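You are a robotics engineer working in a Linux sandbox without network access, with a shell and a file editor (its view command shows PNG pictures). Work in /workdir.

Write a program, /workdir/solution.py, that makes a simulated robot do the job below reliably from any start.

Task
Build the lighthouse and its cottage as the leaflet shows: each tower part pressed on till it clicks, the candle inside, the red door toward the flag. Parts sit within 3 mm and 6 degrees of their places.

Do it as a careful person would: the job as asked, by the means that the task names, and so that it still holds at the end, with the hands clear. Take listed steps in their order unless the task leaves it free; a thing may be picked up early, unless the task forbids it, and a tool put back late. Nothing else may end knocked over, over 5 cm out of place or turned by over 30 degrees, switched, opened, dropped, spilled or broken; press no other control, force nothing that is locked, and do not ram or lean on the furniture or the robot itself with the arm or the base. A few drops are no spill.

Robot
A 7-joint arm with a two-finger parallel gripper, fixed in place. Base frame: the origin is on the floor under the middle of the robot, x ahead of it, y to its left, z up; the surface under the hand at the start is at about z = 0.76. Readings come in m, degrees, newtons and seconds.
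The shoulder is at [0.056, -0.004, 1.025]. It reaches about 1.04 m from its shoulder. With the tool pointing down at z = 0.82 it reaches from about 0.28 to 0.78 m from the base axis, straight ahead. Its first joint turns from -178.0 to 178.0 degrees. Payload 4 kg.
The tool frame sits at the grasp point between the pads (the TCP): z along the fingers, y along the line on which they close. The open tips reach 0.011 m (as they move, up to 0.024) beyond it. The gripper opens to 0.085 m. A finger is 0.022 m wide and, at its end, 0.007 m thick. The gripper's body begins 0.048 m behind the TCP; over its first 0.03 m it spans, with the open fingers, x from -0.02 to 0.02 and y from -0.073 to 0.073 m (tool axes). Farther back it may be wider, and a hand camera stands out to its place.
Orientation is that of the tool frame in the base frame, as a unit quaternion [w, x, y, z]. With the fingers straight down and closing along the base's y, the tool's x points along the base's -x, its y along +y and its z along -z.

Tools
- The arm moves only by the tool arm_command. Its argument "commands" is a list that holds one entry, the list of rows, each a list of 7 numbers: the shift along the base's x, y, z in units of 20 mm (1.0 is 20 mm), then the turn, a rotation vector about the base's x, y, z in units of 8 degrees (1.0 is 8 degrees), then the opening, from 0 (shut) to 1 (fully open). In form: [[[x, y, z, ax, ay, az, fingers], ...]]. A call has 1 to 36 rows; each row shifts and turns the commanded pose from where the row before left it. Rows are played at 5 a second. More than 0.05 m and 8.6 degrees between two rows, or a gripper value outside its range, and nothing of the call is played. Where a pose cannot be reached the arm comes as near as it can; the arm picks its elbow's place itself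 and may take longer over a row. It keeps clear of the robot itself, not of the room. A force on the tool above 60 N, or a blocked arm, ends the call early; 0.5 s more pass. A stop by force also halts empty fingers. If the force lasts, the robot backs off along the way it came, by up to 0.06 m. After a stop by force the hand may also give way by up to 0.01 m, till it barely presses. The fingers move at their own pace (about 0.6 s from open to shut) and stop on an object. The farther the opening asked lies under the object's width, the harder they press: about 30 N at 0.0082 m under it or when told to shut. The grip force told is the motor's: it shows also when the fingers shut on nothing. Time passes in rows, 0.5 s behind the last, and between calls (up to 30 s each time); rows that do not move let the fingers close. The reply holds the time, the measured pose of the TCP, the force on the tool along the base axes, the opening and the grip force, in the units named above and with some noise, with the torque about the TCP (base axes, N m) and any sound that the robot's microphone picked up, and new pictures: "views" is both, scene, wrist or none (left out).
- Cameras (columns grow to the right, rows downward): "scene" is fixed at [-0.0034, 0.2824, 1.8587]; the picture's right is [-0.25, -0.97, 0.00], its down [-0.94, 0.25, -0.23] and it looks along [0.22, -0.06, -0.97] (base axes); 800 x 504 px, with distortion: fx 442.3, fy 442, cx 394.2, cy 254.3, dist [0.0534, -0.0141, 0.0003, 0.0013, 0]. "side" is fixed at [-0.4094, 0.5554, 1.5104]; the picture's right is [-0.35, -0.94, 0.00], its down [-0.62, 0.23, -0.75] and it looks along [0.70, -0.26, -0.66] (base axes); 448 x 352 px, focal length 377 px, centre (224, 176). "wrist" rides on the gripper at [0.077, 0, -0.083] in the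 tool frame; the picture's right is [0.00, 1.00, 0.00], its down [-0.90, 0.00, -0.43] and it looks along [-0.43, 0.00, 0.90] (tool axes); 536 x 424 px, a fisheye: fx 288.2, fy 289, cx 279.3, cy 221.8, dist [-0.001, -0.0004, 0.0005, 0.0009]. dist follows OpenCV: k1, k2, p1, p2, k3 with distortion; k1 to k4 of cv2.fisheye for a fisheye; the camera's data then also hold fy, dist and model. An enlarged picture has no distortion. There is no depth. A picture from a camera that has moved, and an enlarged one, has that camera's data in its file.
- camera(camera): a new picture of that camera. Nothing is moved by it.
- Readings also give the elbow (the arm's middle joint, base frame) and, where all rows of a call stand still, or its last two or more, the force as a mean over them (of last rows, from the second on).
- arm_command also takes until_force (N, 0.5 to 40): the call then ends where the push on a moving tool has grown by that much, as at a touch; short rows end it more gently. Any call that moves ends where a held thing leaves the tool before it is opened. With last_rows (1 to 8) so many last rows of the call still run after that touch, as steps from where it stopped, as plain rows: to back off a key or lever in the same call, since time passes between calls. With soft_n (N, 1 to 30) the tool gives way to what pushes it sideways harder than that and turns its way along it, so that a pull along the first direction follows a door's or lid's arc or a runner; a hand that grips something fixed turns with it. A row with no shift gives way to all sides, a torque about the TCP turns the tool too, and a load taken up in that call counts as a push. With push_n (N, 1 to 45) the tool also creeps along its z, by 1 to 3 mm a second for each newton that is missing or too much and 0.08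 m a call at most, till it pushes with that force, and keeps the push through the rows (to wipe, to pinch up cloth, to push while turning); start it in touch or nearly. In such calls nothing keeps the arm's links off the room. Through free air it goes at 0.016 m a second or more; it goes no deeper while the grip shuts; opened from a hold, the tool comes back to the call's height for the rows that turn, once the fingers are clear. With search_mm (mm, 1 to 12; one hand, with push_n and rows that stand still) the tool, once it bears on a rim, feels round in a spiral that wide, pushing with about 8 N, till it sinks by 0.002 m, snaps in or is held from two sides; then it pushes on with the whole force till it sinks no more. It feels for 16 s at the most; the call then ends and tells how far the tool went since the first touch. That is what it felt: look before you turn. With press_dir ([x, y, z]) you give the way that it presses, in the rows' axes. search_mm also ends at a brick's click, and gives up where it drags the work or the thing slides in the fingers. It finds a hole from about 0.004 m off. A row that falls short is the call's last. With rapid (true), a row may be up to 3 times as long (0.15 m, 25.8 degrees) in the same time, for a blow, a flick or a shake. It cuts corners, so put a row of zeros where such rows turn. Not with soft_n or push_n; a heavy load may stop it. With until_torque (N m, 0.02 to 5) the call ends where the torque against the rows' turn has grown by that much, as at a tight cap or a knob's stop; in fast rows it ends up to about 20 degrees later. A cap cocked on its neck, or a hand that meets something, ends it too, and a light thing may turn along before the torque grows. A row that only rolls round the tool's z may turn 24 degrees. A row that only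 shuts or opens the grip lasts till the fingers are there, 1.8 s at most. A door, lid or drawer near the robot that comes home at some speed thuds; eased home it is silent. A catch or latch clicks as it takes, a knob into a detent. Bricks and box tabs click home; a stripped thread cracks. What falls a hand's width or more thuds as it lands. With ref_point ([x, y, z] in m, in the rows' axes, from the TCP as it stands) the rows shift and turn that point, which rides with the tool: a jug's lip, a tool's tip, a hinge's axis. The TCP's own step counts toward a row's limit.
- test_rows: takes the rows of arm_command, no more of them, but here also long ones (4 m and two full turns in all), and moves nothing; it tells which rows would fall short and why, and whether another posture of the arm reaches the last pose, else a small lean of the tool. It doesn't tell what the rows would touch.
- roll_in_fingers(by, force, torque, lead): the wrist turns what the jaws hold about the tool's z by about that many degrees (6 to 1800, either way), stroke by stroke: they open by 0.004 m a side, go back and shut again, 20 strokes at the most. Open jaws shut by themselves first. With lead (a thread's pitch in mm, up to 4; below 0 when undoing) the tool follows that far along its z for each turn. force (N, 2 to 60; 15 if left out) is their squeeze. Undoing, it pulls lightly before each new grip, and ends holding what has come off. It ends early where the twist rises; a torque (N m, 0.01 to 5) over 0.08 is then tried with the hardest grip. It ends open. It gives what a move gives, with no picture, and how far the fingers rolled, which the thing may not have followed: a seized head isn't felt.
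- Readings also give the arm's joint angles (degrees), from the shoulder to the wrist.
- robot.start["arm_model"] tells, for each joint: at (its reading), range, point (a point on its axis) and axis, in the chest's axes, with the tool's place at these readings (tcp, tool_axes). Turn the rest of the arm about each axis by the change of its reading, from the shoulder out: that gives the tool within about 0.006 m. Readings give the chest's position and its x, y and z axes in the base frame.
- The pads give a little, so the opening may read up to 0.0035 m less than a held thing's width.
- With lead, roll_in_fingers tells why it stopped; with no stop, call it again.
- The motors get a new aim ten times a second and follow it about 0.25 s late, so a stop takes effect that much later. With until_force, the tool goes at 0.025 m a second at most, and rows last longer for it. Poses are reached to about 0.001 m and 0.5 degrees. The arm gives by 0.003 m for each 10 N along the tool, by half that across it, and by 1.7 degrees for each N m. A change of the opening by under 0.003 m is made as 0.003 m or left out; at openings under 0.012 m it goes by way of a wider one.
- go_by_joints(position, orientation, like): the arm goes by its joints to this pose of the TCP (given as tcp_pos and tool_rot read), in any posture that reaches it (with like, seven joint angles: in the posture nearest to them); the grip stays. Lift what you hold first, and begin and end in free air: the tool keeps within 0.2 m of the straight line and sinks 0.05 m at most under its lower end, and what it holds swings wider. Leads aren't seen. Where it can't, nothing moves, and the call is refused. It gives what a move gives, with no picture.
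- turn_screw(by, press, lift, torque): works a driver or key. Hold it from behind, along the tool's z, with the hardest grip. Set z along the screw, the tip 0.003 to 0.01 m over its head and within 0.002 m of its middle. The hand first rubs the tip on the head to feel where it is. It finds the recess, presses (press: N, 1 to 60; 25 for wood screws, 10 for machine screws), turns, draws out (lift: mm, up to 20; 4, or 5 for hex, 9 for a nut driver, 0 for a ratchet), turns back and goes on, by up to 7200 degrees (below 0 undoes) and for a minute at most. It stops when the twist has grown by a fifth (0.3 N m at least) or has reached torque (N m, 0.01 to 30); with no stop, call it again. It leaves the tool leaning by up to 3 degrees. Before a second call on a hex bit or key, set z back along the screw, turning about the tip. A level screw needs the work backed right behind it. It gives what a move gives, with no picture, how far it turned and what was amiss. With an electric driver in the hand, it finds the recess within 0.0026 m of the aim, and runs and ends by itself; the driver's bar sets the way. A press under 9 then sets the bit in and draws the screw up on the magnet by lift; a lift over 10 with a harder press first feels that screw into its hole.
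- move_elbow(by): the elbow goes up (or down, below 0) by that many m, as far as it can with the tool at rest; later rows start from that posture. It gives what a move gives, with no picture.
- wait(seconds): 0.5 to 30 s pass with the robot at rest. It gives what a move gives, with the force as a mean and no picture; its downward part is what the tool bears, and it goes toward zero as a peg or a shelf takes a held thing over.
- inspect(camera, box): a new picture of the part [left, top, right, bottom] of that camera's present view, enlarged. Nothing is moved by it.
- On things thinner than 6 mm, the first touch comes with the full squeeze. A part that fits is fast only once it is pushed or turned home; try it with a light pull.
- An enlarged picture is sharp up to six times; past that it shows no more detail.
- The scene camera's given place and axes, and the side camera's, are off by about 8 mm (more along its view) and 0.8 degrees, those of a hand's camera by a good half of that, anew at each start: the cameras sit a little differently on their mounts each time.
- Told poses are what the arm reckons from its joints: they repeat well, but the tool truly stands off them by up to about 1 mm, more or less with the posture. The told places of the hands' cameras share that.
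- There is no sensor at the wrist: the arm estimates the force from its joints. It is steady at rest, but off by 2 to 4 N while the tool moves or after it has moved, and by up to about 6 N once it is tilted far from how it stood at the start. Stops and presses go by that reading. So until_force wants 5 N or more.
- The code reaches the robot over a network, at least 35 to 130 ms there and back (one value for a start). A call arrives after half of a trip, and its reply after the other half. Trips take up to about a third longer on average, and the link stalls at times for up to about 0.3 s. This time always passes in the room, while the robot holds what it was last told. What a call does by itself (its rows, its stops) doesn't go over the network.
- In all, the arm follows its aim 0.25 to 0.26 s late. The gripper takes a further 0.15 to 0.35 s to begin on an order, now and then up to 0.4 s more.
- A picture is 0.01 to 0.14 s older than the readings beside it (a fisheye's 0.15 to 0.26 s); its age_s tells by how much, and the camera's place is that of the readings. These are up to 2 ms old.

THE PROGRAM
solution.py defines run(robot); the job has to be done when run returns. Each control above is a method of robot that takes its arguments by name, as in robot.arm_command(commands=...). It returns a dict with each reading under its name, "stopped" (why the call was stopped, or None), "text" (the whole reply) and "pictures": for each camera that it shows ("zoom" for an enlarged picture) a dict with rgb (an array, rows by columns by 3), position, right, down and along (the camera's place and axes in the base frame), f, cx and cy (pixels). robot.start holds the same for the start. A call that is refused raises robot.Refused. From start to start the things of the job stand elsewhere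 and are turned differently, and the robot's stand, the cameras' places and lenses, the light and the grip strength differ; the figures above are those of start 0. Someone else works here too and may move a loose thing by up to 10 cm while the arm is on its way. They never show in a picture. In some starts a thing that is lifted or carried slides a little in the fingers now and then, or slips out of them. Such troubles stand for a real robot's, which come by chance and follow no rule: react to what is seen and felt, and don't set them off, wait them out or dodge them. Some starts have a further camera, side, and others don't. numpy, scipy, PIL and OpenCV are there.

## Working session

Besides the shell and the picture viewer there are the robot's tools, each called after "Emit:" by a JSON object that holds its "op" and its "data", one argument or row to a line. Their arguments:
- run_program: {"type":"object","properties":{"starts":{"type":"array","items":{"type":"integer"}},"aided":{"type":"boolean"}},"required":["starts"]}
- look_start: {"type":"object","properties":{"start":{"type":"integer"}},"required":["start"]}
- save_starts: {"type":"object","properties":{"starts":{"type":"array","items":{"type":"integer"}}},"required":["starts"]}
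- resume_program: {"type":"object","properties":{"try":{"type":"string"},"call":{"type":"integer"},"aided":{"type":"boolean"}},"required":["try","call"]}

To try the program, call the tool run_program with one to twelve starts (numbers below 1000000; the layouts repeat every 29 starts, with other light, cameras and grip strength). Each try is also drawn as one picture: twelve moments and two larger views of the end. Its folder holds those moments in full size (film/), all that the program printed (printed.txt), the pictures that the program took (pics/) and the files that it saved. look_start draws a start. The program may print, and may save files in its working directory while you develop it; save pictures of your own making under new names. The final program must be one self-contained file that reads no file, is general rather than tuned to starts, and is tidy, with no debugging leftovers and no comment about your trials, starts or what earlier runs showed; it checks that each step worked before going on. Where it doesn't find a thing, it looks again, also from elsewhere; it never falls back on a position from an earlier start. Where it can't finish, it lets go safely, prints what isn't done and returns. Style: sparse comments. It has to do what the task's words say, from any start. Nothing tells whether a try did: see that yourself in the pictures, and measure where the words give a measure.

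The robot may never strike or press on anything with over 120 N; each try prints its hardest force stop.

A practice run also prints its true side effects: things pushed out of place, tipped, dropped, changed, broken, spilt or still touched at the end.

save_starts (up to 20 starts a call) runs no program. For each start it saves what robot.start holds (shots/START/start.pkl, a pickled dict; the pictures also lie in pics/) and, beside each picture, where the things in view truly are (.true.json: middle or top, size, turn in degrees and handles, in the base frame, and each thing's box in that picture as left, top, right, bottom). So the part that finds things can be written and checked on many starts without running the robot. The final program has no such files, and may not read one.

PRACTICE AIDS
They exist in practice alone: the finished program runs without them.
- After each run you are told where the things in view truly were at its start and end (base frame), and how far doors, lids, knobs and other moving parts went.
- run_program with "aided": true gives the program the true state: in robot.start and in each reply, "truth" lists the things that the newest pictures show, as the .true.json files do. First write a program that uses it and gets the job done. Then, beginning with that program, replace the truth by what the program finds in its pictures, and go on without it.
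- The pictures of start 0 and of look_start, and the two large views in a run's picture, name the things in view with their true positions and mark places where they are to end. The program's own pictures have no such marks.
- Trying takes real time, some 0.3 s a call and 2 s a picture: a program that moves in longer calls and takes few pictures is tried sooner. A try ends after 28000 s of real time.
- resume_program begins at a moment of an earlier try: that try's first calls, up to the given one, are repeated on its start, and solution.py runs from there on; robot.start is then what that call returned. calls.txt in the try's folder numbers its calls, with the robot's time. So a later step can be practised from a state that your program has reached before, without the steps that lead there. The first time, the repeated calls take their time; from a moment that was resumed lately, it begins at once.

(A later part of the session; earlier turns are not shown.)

```bash
cd /workdir && ls && wc -l src/*.py && cat src/a_geom.py src/b_parts.py
```

```text
dev
pics
runs
shots
solution.py
src
start0
tab.py
  265 src/a_geom.py
  182 src/b_parts.py
  241 src/c_vision.py
  174 src/e_arm.py
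   75 src/f_world.py
  149 src/g_find.py
   69 src/h_move.py
  171 src/i_plan.py
 1326 total
"""Builds the toy lighthouse of the leaflet, guided by the hand camera."""
import functools
import itertools

import cv2
import numpy as np
from scipy.optimize import least_squares
from scipy.spatial import ConvexHull
from scipy.spatial.transform import Rotation

MM = 0.001
X, Y, Z = np.eye(3)


# ---------------------------------------------------------------- geometry

def unit(v):
    v = np.asarray(v, float)
    return v / np.maximum(np.linalg.norm(v, axis=-1, keepdims=True), 1e-12)


def spin(vector):
    return cv2.Rodrigues(np.asarray(vector, float))[0]


def turn(axis, degrees):
    return spin(unit(axis) * np.radians(degrees))


def rotvec(R):
    return Rotation.from_matrix(R).as_rotvec()


def angle(a, b):
    return float(np.degrees(np.arccos(np.clip(unit(a) @ unit(b), -1, 1))))


def swing(a, b):
    """The shortest turn that takes direction a to direction b."""
    axis = np.cross(a, b)
    if np.linalg.norm(axis) < 1e-9:
        axis = np.cross(a, X if abs(a[0]) < 0.9 else Y)
    return turn(axis, angle(a, b))


def heading(v):
    return float(np.degrees(np.arctan2(v[1], v[0])))


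def wrap(degrees, period=360):
    return (degrees + period / 2) % period - period / 2


def level(v):
    return np.array([v[0], v[1], 0.0])


class Pose:
    def __init__(self, R=None, p=(0, 0, 0)):
        self.R = np.eye(3) if R is None else np.array(R, float)
        self.p = np.array(p, float)

    def __matmul__(self, other):
        return Pose(self.R @ other.R, self.R @ other.p + self.p)

    def __call__(self, points):
        return np.asarray(points, float) @ self.R.T + self.p

    def into(self, points):
        return (np.asarray(points, float) - self.p) @ self.R

    def inv(self):
        return Pose(self.R.T, -self.R.T @ self.p)

    def shifted(self, v):
        return Pose(self.R, self.p + v)

    def turned(self, R, about):
        return Pose(R @ self.R, about + R @ (self.p - about))

    def toward(self, other, share):
        return Pose(spin(rotvec(other.R @ self.R.T) * share) @ self.R, self.p + (other.p - self.p) * share)

    def apart(self, other):
        return (float(np.linalg.norm(other.p - self.p)),
                float(np.degrees(np.linalg.norm(rotvec(other.R @ self.R.T)))))


class Cone:
    """A solid frustum on an axis along z."""

    def __init__(self, at, r0, z0, r1, z1):
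        self.at, self.r0, self.z0, self.z1 = np.array([*at, 0.0]), r0, z0, z1
        self.slope = (r1 - r0) / (z1 - z0)

    def distance(self, points):
        x, y, z = (points - self.at).T
        side = (np.hypot(x, y) - self.r0 - self.slope * (np.clip(z, self.z0, self.z1) - self.z0))
        side = side / np.hypot(1, self.slope)
        ends = np.maximum(self.z0 - z, z - self.z1)
        return np.where((side > 0) & (ends > 0), np.hypot(side, ends), np.maximum(side, ends))

    def hides(self, points, eye, slack):
        p, d = points - self.at, eye - points
        dz = np.where(np.abs(d[:, 2]) < 1e-9, 1e-9, d[:, 2])
        trim = min(slack, (self.z1 - self.z0) / 4)
        a, b = (self.z0 + trim - p[:, 2]) / dz, (self.z1 - trim - p[:, 2]) / dz
        first, last = np.maximum(np.minimum(a, b), 0), np.minimum(np.maximum(a, b), 1)
        r, dr = self.r0 - slack + self.slope * (p[:, 2] - self.z0), self.slope * dz
        A = d[:, 0] ** 2 + d[:, 1] ** 2 - dr ** 2
        B = p[:, 0] * d[:, 0] + p[:, 1] * d[:, 1] - r * dr
        C = p[:, 0] ** 2 + p[:, 1] ** 2 - r ** 2
        t = np.stack([first, last, np.clip(-B / np.maximum(A, 1e-12), first, last)])
        return (first < last) & ((A * t + 2 * B) * t + C < 0).any(0)

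    def outline(self, eye):
        """The two lines along which the side turns away from the eye."""
        e = eye - self.at
        cosine = (self.r0 + self.slope * (e[2] - self.z0)) / max(np.hypot(e[0], e[1]), 1e-9)
        if abs(cosine) > 0.97:
            return []
        r1 = self.r0 + self.slope * (self.z1 - self.z0)
        sides = np.arctan2(e[1], e[0]) + np.array([-1, 1]) * np.arccos(cosine)
        outs = [np.array([np.cos(a), np.sin(a), 0]) for a in sides]
        return [(self.at + o * self.r0 + Z * self.z0, self.at + o * r1 + Z * self.z1) for o in outs]


class Block:
    """A convex solid with flat faces."""

    def __init__(self, corners):
        self.corners = np.array(corners, float)
        self.hull = ConvexHull(self.corners)
        planes = np.unique(self.hull.equations.round(7), axis=0)
        self.normals, self.offsets = planes[:, :3], planes[:, 3]

    def distance(self, points):
        return (points @ self.normals.T + self.offsets).max(1)

    def hides(self, points, eye, slack):
        out = points @ self.normals.T + self.offsets + slack
        rate = (eye - points) @ self.normals.T
        t = -out / np.where(np.abs(rate) < 1e-12, 1e-12, rate)
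        return np.where(rate < 0, t, 0).max(1).clip(0) < np.where(rate >= 0, t, 1).min(1).clip(None, 1)

    def creases(self):
        hull = self.hull
        for i, (face, near) in enumerate(zip(hull.simplices, hull.neighbors)):
            for k, j in enumerate(near):
                if j > i and hull.equations[i, :3] @ hull.equations[j, :3] < 0.99:
                    yield self.corners[np.delete(face, k)]


def box(xs, ys, zs):
    return np.array(list(itertools.product(xs, ys, zs)), float)


def along(a, b, step):
    n = max(1, int(np.linalg.norm(b - a) / step))
    return a + np.outer((np.arange(n) + 0.5) / n, b - a), np.tile(unit(b - a), (n, 1))


def fill(triangle, step):
    n = int(max(np.linalg.norm(triangle - np.roll(triangle, 1, 0), axis=1)) / step) + 1
    return np.array([(i, j, n - i - j) for i in range(n + 1) for j in range(n + 1 - i)]) / n @ triangle


def thinned(points, size):
    return np.unique(np.round(points / size), axis=0, return_index=True)[1]


def circle(n):
    a = np.arange(n) * 2 * np.pi / n
    return np.stack([np.cos(a), np.sin(a), 0 * a], 1)


class Shape:
    """Solids, edges and coloured surface points of a thing. It is described in mm and kept in m."""

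    def __init__(self, step=1.5, clear=False):
        self.step, self.clear = step * MM, clear
        self.solids = []
        self.points, self.tangents = np.zeros((0, 3)), np.zeros((0, 3))
        self.skin, self.colours = np.zeros((0, 3)), np.zeros(0, str)

    def _edge(self, points, tangents):
        self.points, self.tangents = np.vstack([self.points, points]), np.vstack([self.tangents, tangents])

    def cover(self, points, colour):
        self.skin = np.vstack([self.skin, points])
        self.colours = np.append(self.colours, [colour] * len(points))
        return self

    def ring(self, r, z, at=(0, 0)):
        out = circle(max(12, int(2 * np.pi * r * MM / self.step)))
        self._edge((out * r + [*at, z]) * MM, np.cross(Z, out))
        return self

    def lathe(self, profile, colour="", at=(0, 0), rings=None):
        """A turned body; profile holds (radius, height) from below, rings the places with a sharp edge."""
        for i in range(len(profile)) if rings is None else rings:
            self.ring(*profile[i], at)
        closed = np.array([(0, profile[0][1]), *profile, (0, profile[-1][1])], float) * MM
        for a, b in zip(closed, closed[1:]):
            if b[1] > a[1]:
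                self.solids.append(Cone(np.array(at) * MM, *a, *b))
            for r, z in np.linspace(a, b, int(np.linalg.norm(b - a) / (2.5 * self.step)) + 1, endpoint=False):
                out = circle(int(2 * np.pi * r / (2.5 * self.step)) + 3)
                self.cover(out * r + [at[0] * MM, at[1] * MM, z], colour)
        return self

    def block(self, corners, colour="", edges=True):
        solid = Block(np.array(corners, float) * MM)
        self.solids.append(solid)
        for a, b in solid.creases() if edges else ():
            self._edge(*along(a, b, self.step))
        points = np.vstack([solid.corners] + [fill(solid.corners[f], 2 * self.step) for f in solid.hull.simplices])
        kept = np.union1d(np.arange(len(solid.corners)), thinned(points, 3 * self.step))
        return self.cover(points[kept], colour)

    def line(self, *corners):
        corners = np.array(corners, float) * MM
        for a, b in zip(corners, corners[1:]):
            self._edge(*along(a, b, self.step))
        return self

    def middle(self):
        return (self.skin.min(0) + self.skin.max(0)) / 2

    def radius(self):
        return float(np.linalg.norm(self.skin - self.middle, axis=1).max())

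    def edges(self, eye):
        lines = [along(a, b, self.step) for s in self.solids if isinstance(s, Cone)
                 for a, b in s.outline(eye) if np.linalg.norm(b - a) > 1.713 * self.step]
        return (np.vstack([self.points] + [p for p, _ in lines]),
                np.vstack([self.tangents] + [t for _, t in lines]))

    def hides(self, points, eye, slack=0.15 * MM):
        hidden = np.zeros(len(points), bool)
        for solid in () if self.clear else self.solids:
            hidden |= solid.hides(points, eye, slack)
        return hidden

    def distance(self, points):
        return np.min([solid.distance(points) for solid in self.solids], 0)


class Group(Shape):
    """Shapes that are fixed to each other; members holds (shape, pose)."""

    def __init__(self, members):
        super().__init__()
        self.members = members
        for shape, pose in members:
            self.skin, self.colours = np.vstack([self.skin, pose(shape.skin)]), np.append(self.colours, shape.colours)

    def edges(self, eye):
        found = [(pose, *shape.edges(pose.into(eye))) for shape, pose in self.members]
        return np.vstack([pose(p) for pose, p, _ in found]), np.vstack([t @ pose.R.T for pose, _, t in found])

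    def hides(self, points, eye, slack=0.15 * MM):
        return np.any([shape.hides(pose.into(points), pose.into(eye), slack) for shape, pose in self.members], 0)


# ---------------------------------------------------------------- the things (mm)

BOARD_TOP, GRASS = 9 * MM, 30 * MM
TOWER_AT, COTTAGE_AT, FLAG_AT = (-49.5, 12.65), (47.9, 6.7), (17.8, -49.5)


def island_shape():
    shape = Shape().lathe([(34.05, 0), (34.05, 3.6), (24.7, 3.6), (24.7, 9.2), (23.2, 11)], "white", TOWER_AT)
    for side in (-15, 15):
        shape.lathe([(4, 0), (4, 7.3), (2.65, 9.5)], at=(COTTAGE_AT[0] + side, COTTAGE_AT[1]))
    return shape.ring(4.15, 0, FLAG_AT)


def shore_shape():
    rim = circle(24)
    return Shape(6).block([*(rim * [128, 93, 0] - Z * 30), *(rim * [120, 85, 0] - Z * 8), *(rim * [106, 74, 0])],
                          edges=False)


def board_on_cloth():
    shape = Shape(8).block(box([-135, 135], [-120, 120], [-9, 0]))
    points = box(np.arange(-160, 161, 20), np.arange(-145, 146, 20.7), [0])
    out = (np.abs(points[:, :2]) - [135, 120]).max(1)
    return shape.cover(points[out < -10] * MM, "wood").cover(points[out > 10] * MM, "cloth")


def storey_shape(r, colour):
    return Shape().lathe([(r, 0), (r - 2, 32), (r - 6.2, 32), (r - 6.2, 37.5), (r - 7.7, 39)], colour).ring(r - 4, 0)


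def cottage_shape():
    shape = Shape().block(box([-28, 28], [-20, 20], [0, 30]), "white")
    for x in (-1, 1):
        shape.lathe([(3.8, 30), (3.8, 35.5), (2.3, 37)], at=(15 * x, 0)).ring(4.2, 0, (15 * x, 0))
        for y in (-20.1, 20.1):
            shape.line(*[(x * u, y, z) for u, z in ((13, 11.4), (21, 11.4), (21, 21.8), (13, 21.8), (13, 11.4))])
    return shape


def roof_shape():
    shape = Shape().block([*box([-30.2, 30.2], [-22, 22], [0, 8.4]), (-30.2, 0, 25.8), (30.2, 0, 25.8)], "navy")
    return shape.ring(4.2, 0, (-15, 0)).ring(4.2, 0, (15, 0))


def flag_shape():
    shape = Shape(1.2).lathe([(2.6, 0), (3.8, 1.3), (3.8, 16.6)], rings=[0])
    shape.lathe([(6.5, 16.6), (6.5, 46.8), (3.2, 51.2), (3.2, 89.5)], "white", rings=[0, 1])
    shape.lathe([(3.2, 89.5), (4.8, 92), (4.8, 96.2), (1.5, 99)], rings=[0, 3])
    pennant = [(3, 0, 67.2), (34.2, 0, 77.4), (3, 0, 87.5)]
    return shape.block([(x, y, z) for x, _, z in pennant for y in (-0.1, 0.1)], "yellow", edges=False).line(*pennant)


def gallery_shape():
    profile = [(21, 0), (21, 9), (29, 9), (29, 18), (16.8, 18), (16.8, 23.5), (15.3, 25)]
    return Shape().lathe(profile, "navy").ring(13, 25).ring(17, 0)


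def candle_shape():
    return Shape(1).lathe([(12, 0), (12, 18)], "cream").lathe([(2, 18), (4.3, 24), (0.7, 33)], "yellow", rings=[1])


def lantern_shape():
    return Shape(clear=True).lathe([(21, 0), (21, 38.2)]).ring(21, 3.1).ring(21, 35.1)


def dome_shape():
    shape = Shape().lathe([(25.7, 0), (25.7, 11), (3.3, 28)], "red", rings=[0, 1]).ring(21.3, 0)
    return shape.lathe([(3, 28), (4.8, 31.3), (4.8, 34.8), (1, 38.3)], rings=[1, 2])


ISLAND, SHORE = island_shape(), shore_shape()
BOARD = Shape(10).block(box([-135, 135], [-120, 120], [-40, 0]))
BOARD_ON_CLOTH = board_on_cloth()
HOLDER = Shape().block(box([-20, 20], [-20, 20], [0, 22])).ring(4.4, 22)


class Part:
    """One piece of the kit.

    seat: its pose on the island; entry: how far it slides on; period: the turn after which it looks the same.
    bands: (width, bottom, top, directions) where the pads can take it.
    rests: (tip about x, tip about y) in which it can lie, the usual one first. marks: points of its dark patches.
    """

    def __init__(self, name, shape, colour, at, height, entry, bands, rests, period=0, marks=None, clicks=False):
        self.name, self.shape, self.colour, self.bands = name, shape, colour, bands
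        self.seat, self.entry = Pose(None, np.array([*at, height]) * MM), entry * MM
        self.rests = [turn(Y, about_y) @ turn(X, about_x) for about_x, about_y in rests]
        self.period, self.marks, self.clicks = period, marks, clicks
        self.round, self.stands = period <= 90, rests[0] == (0, 0)
        self.pose, self.placed, self.not_at = None, False, []

    def look(self, R):
        """Numbers that are the same for turns that give the same outline."""
        across = np.outer(R[:, 0], R[:, 0]).ravel() if self.stands else R[:, 0]
        return np.r_[R[:, 2], across * (not self.round)]

    def turns(self, thorough):
        """The ways in which it may lie on the table, also leaning on an edge."""
        rests = self.rests if thorough or not self.stands else self.rests[:1]
        yaws = [turn(Z, yaw) for yaw in np.linspace(0, 360, 2 * int(350 * self.shape.radius) + 2, endpoint=False)]
        turns = [yaw @ rest for rest in rests for yaw in yaws]
        if self.stands and (thorough or self.round):
            turns += [turn(axis, 20) @ yaw for axis in circle(8) for yaw in yaws]
        return [turns[i] for i in thinned(np.array([self.look(R) for R in turns]), 0.013)]


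def kit():
    """The parts in the leaflet's order."""
    around = range(0, 360, 15)
    door = box([-3, 0, 3], [-20.1], [5, 9, 13]) * MM
    parts = [
        Part("cottage", cottage_shape(), "white", COTTAGE_AT, 0, 9.5, [(40, 0, 30, (0, 180)), (56, 0, 30, (90, 270))],
             [(0, 0), (90, 0), (0, 90), (165, 0)], 360, door),
        Part("flag", flag_shape(), "white", FLAG_AT, -16.6, 16.6,
             [(13, 17, 47, around), (6.4, 52, 66, around), (9.6, 89, 99, around), (7.6, 1, 16, around)],
             [(90, 10), (-90, 10)], 360),
        Part("roof", roof_shape(), "navy", COTTAGE_AT, 30, 7, [(60.4, 0, 20, (90, 270)), (44, 0, 8.4, (0, 180))],
             [(0, 0), (142, 0), (90, 0), (0, 90)], 180)]
    for i, name in enumerate(("large white storey", "large red storey", "small white storey", "small red storey")):
        r, colour = 29 - 2 * i, name.split()[1]
        pane = box([r - 0.9], [-2, 0, 2], [14, 16.5, 19]) * MM
        windows = np.vstack([pane @ turn(Z, yaw) for yaw in range(0, 360, 90)]) if colour == "white" else None
        parts.append(Part(name, storey_shape(r, colour), colour, TOWER_AT, 4 + 32 * i, 7, [(2 * r - 2, 6, 32, around)],
                          [(0, 0), (93.6, 0), (180, 0)], 90 if colour == "white" else 0, windows, True))
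    return parts + [
        Part("gallery", gallery_shape(), "navy", TOWER_AT, 132, 7, [(58, 9, 18, around)],
             [(0, 0), (180, 0), (90, 0), (45, 0), (150, 0)], clicks=True),
        Part("candle", candle_shape(), "cream", TOWER_AT, 150, 7, [(24, 0, 18, around)], [(0, 0), (90, 0)]),
        Part("lantern", lantern_shape(), "", TOWER_AT, 150, 7, [(42, 8, 38, around)], [(0, 0), (90, 0)], clicks=True),
        Part("dome", dome_shape(), "red", TOWER_AT, 181, 7, [(51.4, 0, 11, around)],
             [(0, 0), (133, 0), (90, 0)], clicks=True)]


# ---------------------------------------------------------------- the hand (mm, tool frame)

OPEN = 0.085
CAMERA = Pose([[0, -0.9026, -0.4305], [1, 0, 0], [0, -0.4305, 0.9026]], (0.077, 0, -0.083))


def tip_reach(gap):
    """How far the finger tips stand beyond the TCP at this opening."""
    return np.sqrt(0.0575 ** 2 - (gap / 2 - 0.0055) ** 2) - 0.033


@functools.lru_cache(maxsize=None)
def hand_shape(gap):
    half, tip = gap / 2, tip_reach(gap * MM) / MM
    shape = Shape(1.3)
    for side in ([1, 1, 1], [1, -1, 1]):
        shape.block(box([-11, 11], [half, half + 7], [tip - 38, tip]) * side, "finger", False)
        shape.block(box([-7.5, 7.5], [half + 7, half + 13.5], [tip - 45, tip - 6]) * side, "finger", False)
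    shape.step = 2.5 * MM
    for side in ([1, 1, 1], [1, -1, 1]):
        knee = box([-13.5, 13.5], [half + 1.5, half + 14], [tip - 39, tip - 48])
        shape.block(np.vstack([knee, box([-19.5, 19.5], [7, 19], [-78])]) * side, "link", False)
        elbow = box([-11, 11], [half + 12, half + 32], [tip - 46, tip - 58])
        shape.block(np.vstack([elbow, box([-11, 11], [35, 59 + gap / 9], [-82 - gap / 9])]) * side, "link", False)
    return shape.block([*box([-16, 16], [-18, 18], [-48]), *box([-31, 31], [-37, 37], [-82])], "link", False)


def hand(gap):
    return hand_shape(round(gap / MM))


def wrist_points():
    shape = Shape(4).lathe([(38, -350), (38, -82)])
    shape.block([*box([54, 84], [-13, 13], [-117, -83]), *box([30, 40], [-6, 6], [-120])])
    return shape.block(box([30, 67], [-42, 42], [-162, -128])).block(box([-51, -30], [-15, 15], [-119, -79])).skin


WRIST = wrist_points()


@functools.lru_cache(maxsize=None)
def hand_cloud(gap):
    """Points on the hand at an opening in mm, and the berth that each should keep."""
    shape = hand_shape(gap)
    berth = np.r_[np.where(shape.colours == "finger", 0, 2 * MM), np.full(len(WRIST), 6 * MM)]
    return np.vstack([shape.skin, WRIST]), berth
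```

```bash
cd /workdir && cat src/c_vision.py src/e_arm.py
```

```text
# ---------------------------------------------------------------- seeing

# log(red / green), log(blue / green) and how far a shade may stray from them
HUES = {"grass": (-0.27, -0.72, 0.2), "cloth": (-1.1, 0.67, 0.55), "wood": (0.21, -0.45, 0.2),
        "white": (0.03, -0.08, 0.15), "cream": (0.1, -0.3, 0.18), "red": (1.3, -0.15, 0.65),
        "navy": (-0.1, 0.45, 0.3), "yellow": (0.27, -1.3, 0.55)}
BINS = 8


class View:
    """An undistorted picture with the place of its camera and, for the hand camera, of the tool."""

    def __init__(self, picture, tool=None, gap=None, mount=None):
        self.rgb = picture["rgb"]
        self.size = np.array(self.rgb.shape[1::-1])
        self.f, self.centre = picture["f"], np.array([picture["cx"], picture["cy"]])
        self.told = Pose(np.stack([picture[k] for k in ("right", "down", "along")], 1), picture["position"])
        self.pose, self.tool, self.gap = self.told, tool, gap
        if mount is not None:
            self.correct(mount)
        lab = cv2.GaussianBlur(cv2.cvtColor(self.rgb.astype(np.float32) / 255, cv2.COLOR_RGB2Lab), (0, 0), 0.9)
        self.gx, self.gy = cv2.Sobel(lab, -1, 1, 0, scale=1 / 8), cv2.Sobel(lab, -1, 0, 1, scale=1 / 8)
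        self.noise = float(np.median(np.sqrt((self.gx ** 2 + self.gy ** 2).sum(2))))

    def tints(self):
        """How well each pixel suits each colour, in the order of HUES."""
        r, g, b = np.log(cv2.GaussianBlur(self.rgb.astype(np.float32), (0, 0), 1) + 8).transpose(2, 0, 1)
        return np.stack([np.exp(-(((r - g - u) ** 2 + (b - g - v) ** 2) / spread ** 2) ** 2)
                         for u, v, spread in HUES.values()])

    def strokes(self):
        """The strength of edges at each pixel, by their direction."""
        xx, xy, yy = ((a * b).sum(2) for a, b in ((self.gx, self.gx), (self.gx, self.gy), (self.gy, self.gy)))
        turns = np.arange(BINS, dtype=np.float32) * np.pi / BINS
        across = np.sqrt(np.abs([xx * c * c + 2 * xy * c * s + yy * s * s for c, s in zip(np.cos(turns), np.sin(turns))]))
        return self.strength(across, np.roll(across, BINS // 2, 0))

    def layers(self, reach):
        """Strokes spread over reach pixels, then the tints; the picture's rim stands for what is unseen."""
        disc = cv2.getStructuringElement(cv2.MORPH_ELLIPSE, (2 * int(0.6 * reach + 0.5) + 1,) * 2)
        spread = np.stack([cv2.GaussianBlur(cv2.dilate(s, disc), (0, 0), 0.5 * reach) for s in self.strokes])
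        layers = np.concatenate([spread - 0.5 * spread.mean(0), self.tints])
        layers[:, [0, -1]] = layers[:, :, [0, -1]] = 0.2
        return layers

    def pixels(self, points):
        """Rows and columns, kept inside the picture."""
        uv = np.clip(self.project(points) + 0.5, 0, self.size - 1).astype(int)
        return uv[..., 1], uv[..., 0]

    def tint(self, colour, points):
        return self.tints[list(HUES).index(colour)][self.pixels(points)] * self.holds(self.project(points))

    def correct(self, mount):
        self.pose = self.tool @ mount @ self.tool.inv() @ self.told

    def project(self, points):
        q = self.pose.into(points)
        return q[..., :2] / np.maximum(q[..., 2:], 1e-3) * self.f + self.centre

    def holds(self, uv, margin=3):
        return ((uv > margin) & (uv < self.size - 1 - margin)).all(-1)

    def on_level(self, uv, z):
        xy = (np.asarray(uv, float) - self.centre) / self.f
        rays = np.concatenate([xy, np.ones_like(xy[..., :1])], -1) @ self.pose.R.T
        return self.pose.p + rays * (z - self.pose.p[2]) / np.minimum(rays[..., 2:], -1e-3)

    def scale(self, point):
        """Pixels to a metre at that point."""
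        return self.f / np.linalg.norm(point - self.pose.p)

    def covered(self, points, others=()):
        hidden = ~self.holds(self.project(points))
        bodies = list(others) + ([(hand(self.gap), self.tool)] if self.tool else [])
        for shape, pose in bodies:
            hidden |= shape.hides(pose.into(points), pose.into(self.pose.p), -0.3 * MM)
        return hidden

    def contrast(self, uv, normals):
        """How steeply the colour changes across and along each line."""
        where = uv.astype(np.float32)
        gx, gy = (cv2.remap(g, where, None, cv2.INTER_LINEAR) for g in (self.gx, self.gy))
        nx, ny = normals[..., :1], normals[..., 1:]
        return np.linalg.norm(gx * nx + gy * ny, axis=-1), np.linalg.norm(gy * nx - gx * ny, axis=-1)

    def strength(self, across, lengthwise):
        net = np.maximum(across - 2 * lengthwise - 1.5 * self.noise, 0)
        return net / (net + 2)

    def edges_near(self, uv, normals, reach):
        steps = np.arange(-reach - 1, reach + 2)
        across, lengthwise = self.contrast(uv[:, None] + steps[:, None] * normals[:, None], normals[:, None])
        before, here, after = across[:, :-2], across[:, 1:-1], across[:, 2:]
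        fine = 0.5 * (before - after) / np.minimum(before - 2 * here + after, -1e-6)
        peak = (here > before) & (here >= after)
        return steps[1:-1] + fine.clip(-0.5, 0.5), self.strength(here, lengthwise[:, 1:-1]) * peak


@functools.lru_cache(maxsize=None)
def some(count, most):
    return np.random.default_rng(0).permutation(count)[:most]


def facing_edges(shape, pose, view, most=None):
    """The edge points on the camera's side of a shape, with their normals in the picture."""
    eye = pose.into(view.pose.p)
    points, tangents = shape.edges(eye)
    if most:
        points, tangents = (a[some(len(a), most)] for a in (points, tangents))
    seen = ~shape.hides(points, eye)
    points, tangents = pose(points[seen]), tangents[seen] @ pose.R.T
    return points, unit(view.project(points + 1e-4 * tangents) - view.project(points))[:, ::-1] * [1, -1]


def facing_skin(shape, pose, view, most):
    """The coloured points on the camera's side of a shape, with their places in HUES."""
    painted = np.flatnonzero(shape.colours != "")
    painted = painted[some(len(painted), most)]
    painted = painted[~shape.hides(shape.skin[painted], pose.into(view.pose.p))]
    return pose(shape.skin[painted]), np.array([list(HUES).index(c) for c in shape.colours[painted]], int)


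def in_sight(shape, pose, view, others=()):
    """The share of a shape's near side that the view shows."""
    points = facing_edges(shape, pose, view, 200)[0]
    return float(np.mean(~view.covered(points, others))) if len(points) else 0.0


def trace(shape, pose, view, others=()):
    """The edge points of a shape that the view should show, with their pixels and normals."""
    points, normals = facing_edges(shape, pose, view)
    seen = ~view.covered(points, others)
    return points[seen], view.project(points[seen]), normals[seen]


class Match:
    """The picture's edges near those of a placed shape, and how they shift as the shape moves."""

    def __init__(self, shape, pose, view, blur, others=()):
        self.view = view
        self.points, uv, normals = trace(shape, pose, view, others)
        self.blur = max(0.8, blur * view.scale(pose.p))
        self.offsets = self.strengths = np.zeros((0, 1))
        if len(uv):
            self.offsets, self.strengths = view.edges_near(uv, normals, int(3 * self.blur) + 1)
        q = view.pose.into(self.points)
        self.pull = np.c_[normals, -(normals * q[:, :2]).sum(1) / q[:, 2]] * view.f / q[:, 2:] @ view.pose.R.T

    def jacobian(self, about):
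        return np.c_[np.cross(self.points - about, self.pull), self.pull]

    def pair(self, moved=0.0):
        """For each point the offset of its likely edge, and the trust in it."""
        near = self.strengths * np.exp(-0.5 * ((self.offsets - np.reshape(moved, (-1, 1))) / self.blur) ** 2)
        total = near.sum(1)
        return (near * self.offsets).sum(1) / (total + 1e-9), total / (total + 0.1)


def solve(matches, jacobians, stiffness, offset):
    """The step that lays the shapes' edges on the pictures' edges, held back by a prior."""
    step = np.zeros(len(offset))
    for _ in range(4):
        H, b = np.diag(stiffness), -stiffness * offset
        for match, J in zip(matches, jacobians):
            aim, trust = match.pair(J @ step)
            weighted = J.T * trust * 0.2 / match.blur ** 2
            H, b = H + weighted @ J, b + weighted @ aim
        step = np.linalg.solve(H, b)
    return step


def stiffness_of(tilt, yaw, shift, rise):
    return 1 / np.array([*np.radians([tilt, tilt, yaw]), shift * MM, shift * MM, rise * MM]) ** 2


FREE = stiffness_of(15, 15, 10, 10)
FLAT = stiffness_of(0.01, 10, 10, 1)


def fit(shape, pose, views, blurs, stiffness=FREE, others=()):
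    """Refines a pose from coarse to fine; blurs are in mm."""
    start = pose
    for blur in blurs:
        about = pose(shape.middle)
        matches = [Match(shape, pose, view, blur * MM, others) for view in views]
        offset = np.r_[rotvec(pose.R @ start.R.T), about - start(shape.middle)]
        step = solve(matches, [m.jacobian(about) for m in matches], stiffness, offset)
        pose = pose.turned(spin(step[:3]), about).shifted(step[3:])
    return pose


def edge_score(shape, pose, views, others=(), blur=0.2):
    trust = np.concatenate([Match(shape, pose, view, blur * MM, others).pair()[1] for view in views])
    return float(trust.sum() / (len(trust) + 5))


def colour_score(shape, pose, views, others=()):
    suits = []
    for view in views:
        points, hues = facing_skin(shape, pose, view, 400)
        suits += list(view.tints[(hues, *view.pixels(points))][~view.covered(points, others)])
    return float(np.mean(suits)) if suits else 1.0


def standing(shape, R):
    """The pose with that turn whose lowest point is at height 0 and whose axis has its middle over the origin."""
    return Pose(R, -level(R[:, 2] * shape.middle[2]) - Z * (shape.skin @ R[2]).min())


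def search(shape, turns, places, views, reach, tile=0.07):
    """Tries a shape standing in every turn at every place.
    Gives (score, pose), best first: one for each turn and tile of the table."""
    if not len(places):
        return []
    layers = [view.layers(reach * view.scale(places.mean(0))) for view in views]
    stands = [standing(shape, R) for R in turns]
    tiles = np.unique(np.round((places - places.mean(0))[:, :2] / tile), axis=0, return_inverse=True)[1].ravel()
    found = []
    for group in (places[tiles == i] for i in range(tiles.max() + 1)):
        centre = group.mean(0)
        for stand in stands if len(group) > 4 else ():
            pose, scores = stand.shifted(centre), 0
            for view, layer in zip(views, layers):
                points, normals = facing_edges(shape, pose, view, 130)
                bins = np.round(np.arctan2(normals[:, 1], normals[:, 0]) * BINS / np.pi).astype(int) % BINS
                skin, hues = facing_skin(shape, pose, view, 60)
                weights = np.r_[np.full(len(bins), 1 / (len(bins) + 3)), np.full(len(hues), 0.5 / (len(hues) + 1))]
                rows, columns = view.pixels(np.vstack([points, skin]) + (group - centre)[:, None])
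                scores = scores + layer[np.r_[bins, BINS + hues], rows, columns] @ weights
            found.append((scores.max() / len(views), stand.shifted(group[scores.argmax()])))
    return sorted(found, key=lambda f: -f[0])


def grid(centre, half, step):
    steps = np.arange(-int(half / step), int(half / step) + 1) * step
    return centre + np.stack(np.meshgrid(steps, steps, [0.0], indexing="ij"), -1).reshape(-1, 3)


# ---------------------------------------------------------------- the arm

SPAN = 0.745


class Trouble(Exception):
    """A step did not go as planned."""


class Kinematics:
    def __init__(self, start):
        model = start["arm_model"]
        chest = Pose(np.array(start["chest axes"]).T, start["chest position"])
        self.zero, self.limits = np.radians(model["at"]), np.radians(model["range"])
        self.points, self.axes = chest(model["point"]), unit(np.array(model["axis"]) @ chest.R.T)
        self.tool = told_pose(start)

    def forward(self, q):
        R, p = np.eye(3), np.zeros(3)
        points, axes = np.zeros((7, 3)), np.zeros((7, 3))
        for i in range(7):
            points[i], axes[i] = R @ self.points[i] + p, R @ self.axes[i]
            R = R @ spin(self.axes[i] * (q[i] - self.zero[i]))
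            p = points[i] - R @ self.points[i]
        tool = Pose(R, p) @ self.tool
        return tool, np.vstack([np.cross(axes, tool.p - points).T, 0.2 * axes.T])

    def descend(self, pose, q):
        low, high = self.limits.T + np.radians([[5, 5, 5, 8, 5, 4, 8], [-5, -5, -5, -5, -5, -4, -8]])
        for i in range(40):
            tool, J = self.forward(q)
            error = np.r_[pose.p - tool.p, 0.2 * cv2.Rodrigues(pose.R @ tool.R.T)[0][:, 0]]
            if np.linalg.norm(error) < 0.7 * MM:
                return q
            inverse = J.T @ np.linalg.inv(J @ J.T + 2e-4 * np.eye(6))
            upright = -0.3 * q * [0, 0, 1, 0, 0, 0, 0] * (i < 6)
            step = inverse @ error + upright - inverse @ (J @ upright)
            q = np.clip(q + step / max(1, np.abs(step).max() / 0.6), low, high)
        return None

    def wrist(self, pose):
        """Where the wrist is for a pose, seen from the shoulder."""
        return pose.p - pose.R[:, 2] * np.linalg.norm(self.tool.p - self.points[5]) - self.points[1]

    def pulled_in(self, pose):
        wrist = self.wrist(pose)
        over = np.hypot(*wrist[:2]) - np.sqrt(max(SPAN ** 2 - wrist[2] ** 2, 0.01))
        return pose.shifted(-max(over, 0) * unit(level(wrist)))

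    def solve(self, pose):
        """Joint angles (degrees) with the elbow up that reach a pose, or None."""
        wrist = self.wrist(pose)
        if not 0.25 < np.linalg.norm(wrist) < SPAN:
            return None
        found = []
        for roll, bend in ((0, 60), (0, -50), (90, 50), (-90, 50)):
            q = np.radians([heading(wrist), 45, 0, 75, roll, bend, 0])
            for last in (0, 120, -120):
                trial = np.r_[q[:6], np.radians(last)]
                if self.forward(trial)[0].R[:, 0] @ pose.R[:, 0] > self.forward(q)[0].R[:, 0] @ pose.R[:, 0]:
                    q = trial
            q = self.descend(pose, q)
            if q is not None:
                found.append(np.degrees(q))
                if abs(found[-1][4]) < 60:
                    break
        return min(found, key=strain, default=None)


def strain(q):
    """How awkward a posture is: 0 is easy, 1 is near a joint's end."""
    over = np.maximum([abs(q[2]) - 30, 35 - q[3], q[3] - 125, abs(q[4]) - 70, abs(q[5]) - 100, abs(q[6]) - 110], 0)
    return float(np.sum((over / [60, 25, 15, 90, 15, 55]) ** 2))


def told_pose(reply):
    w, x, y, z = reply["tool_rot"]
    return Pose(Rotation.from_quat([x, y, z, w]).as_matrix(), reply["tcp_pos"])


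class Arm:
    """Moves the tool. Poses are those that the hand camera implies; drift is their offset from the told ones."""

    def __init__(self, robot):
        self.robot, self.model, self.lens = robot, Kinematics(robot.start), robot.start["pictures"]["wrist"]
        self.mount, self.drift, self.snaps = Pose(), np.zeros(3), 0
        self.note(robot.start)
        self.aim, self.opening = self.told, min(self.gap, OPEN)

    def note(self, reply):
        self.told, self.gap = told_pose(reply), reply["finger_gap"]
        self.force, self.joints = np.array(reply["contact_force"]), np.array(reply["joint angles"])
        self.elbow, self.stopped = reply["elbow"], reply["stopped"]
        self.snaps += any(word in str(reply.get("heard", "")) for word in ("snap", "click"))

    @property
    def pose(self):
        return self.told.shifted(-self.drift)

    def rows(self, poses, pace, turn_pace):
        rows, last = [], self.aim
        for pose in poses:
            pose = pose.shifted(self.drift)
            shift, twist = pose.p - last.p, np.degrees(rotvec(pose.R @ last.R.T))
            n = int(max(np.linalg.norm(shift) / pace, np.linalg.norm(twist) / turn_pace)) + 1
            rows += [[*map(float, shift / n / 0.02), *map(float, twist / n / 8), float(self.opening / OPEN)]] * n
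            last = pose
        return rows

    def can_follow(self, poses):
        return "every row" in self.robot.test_rows(commands=[self.rows(poses, 1, 170)])["text"]

    def follow(self, poses, pace=0.02, pressing=False, **options):
        """Goes through the poses on straight lines; tells whether nothing stopped it."""
        rows = self.rows(poses, pace, 7.5)
        rows.append([0] * 6 + rows[0][6:])
        for i in range(0, len(rows), 36):
            self.note(self.robot.arm_command(commands=[rows[i:i + 36]], **options))
            if self.stopped:
                self.aim = self.told
                return False
        self.aim = poses[-1].shifted(self.drift)
        distance, degrees = self.aim.apart(self.told)
        if not pressing and (distance > 2.5 * MM or degrees > 1.2) and np.linalg.norm(self.force) < 7:
            self.aim = self.told
        return True

    def settle(self, pose, within=0.4 * MM):
        """Works off what the joints' friction leaves of a move."""
        for _ in range(4):
            error = pose.p - self.pose.p
            twist = rotvec(pose.R @ self.pose.R.T)
            if np.linalg.norm(error * [1, 1, 0.5]) < within and np.linalg.norm(twist) < np.radians(0.5):
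                break
            if not self.follow([Pose(spin(0.8 * twist) @ self.aim.R, self.aim.p - self.drift + 0.8 * error)]):
                break

    def grip(self, opening):
        self.opening = float(np.clip(opening, 0, OPEN))
        self.note(self.robot.arm_command(commands=[[[0] * 6 + [self.opening / OPEN]] * 3]))

    def raise_elbow(self):
        try:
            self.note(self.robot.move_elbow(by=0.25))
        except self.robot.Refused:
            return
        self.aim = self.told

    def swing_to(self, pose, joints):
        x, y, z, w = Rotation.from_matrix(pose.R).as_quat()
        try:
            self.note(self.robot.go_by_joints(position=(pose.p + self.drift).tolist(), like=joints.tolist(),
                                              orientation=[float(v) for v in (w, x, y, z)]))
        except self.robot.Refused:
            return False
        self.aim = self.told
        return not self.stopped

    def look(self, point, half):
        """An enlarged picture from the hand camera that spans so far round a point."""
        v = (self.pose @ self.mount @ CAMERA).into(point)
        centre = unit(v[:2]) * np.radians(angle(v, Z)) * self.lens["f"] + [self.lens["cx"], self.lens["cy"]]
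        size = np.array(self.lens["rgb"].shape[1::-1])
        reach = min(np.arctan(half / np.linalg.norm(v)) * self.lens["f"], 170)
        centre = np.clip(centre, 60, size - 60)
        corners = np.r_[np.maximum(centre - reach, 0), np.minimum(centre + reach, size)]
        picture = self.robot.inspect(camera="wrist", box=[int(c) for c in corners])["pictures"]["zoom"]
        view = View(picture)
        view.tool, view.gap = Pose(self.told.R, view.told.p - self.told.R @ CAMERA.p), self.gap
        view.correct(self.mount)
        self.drift = self.told.p - view.tool.p
        return view
```

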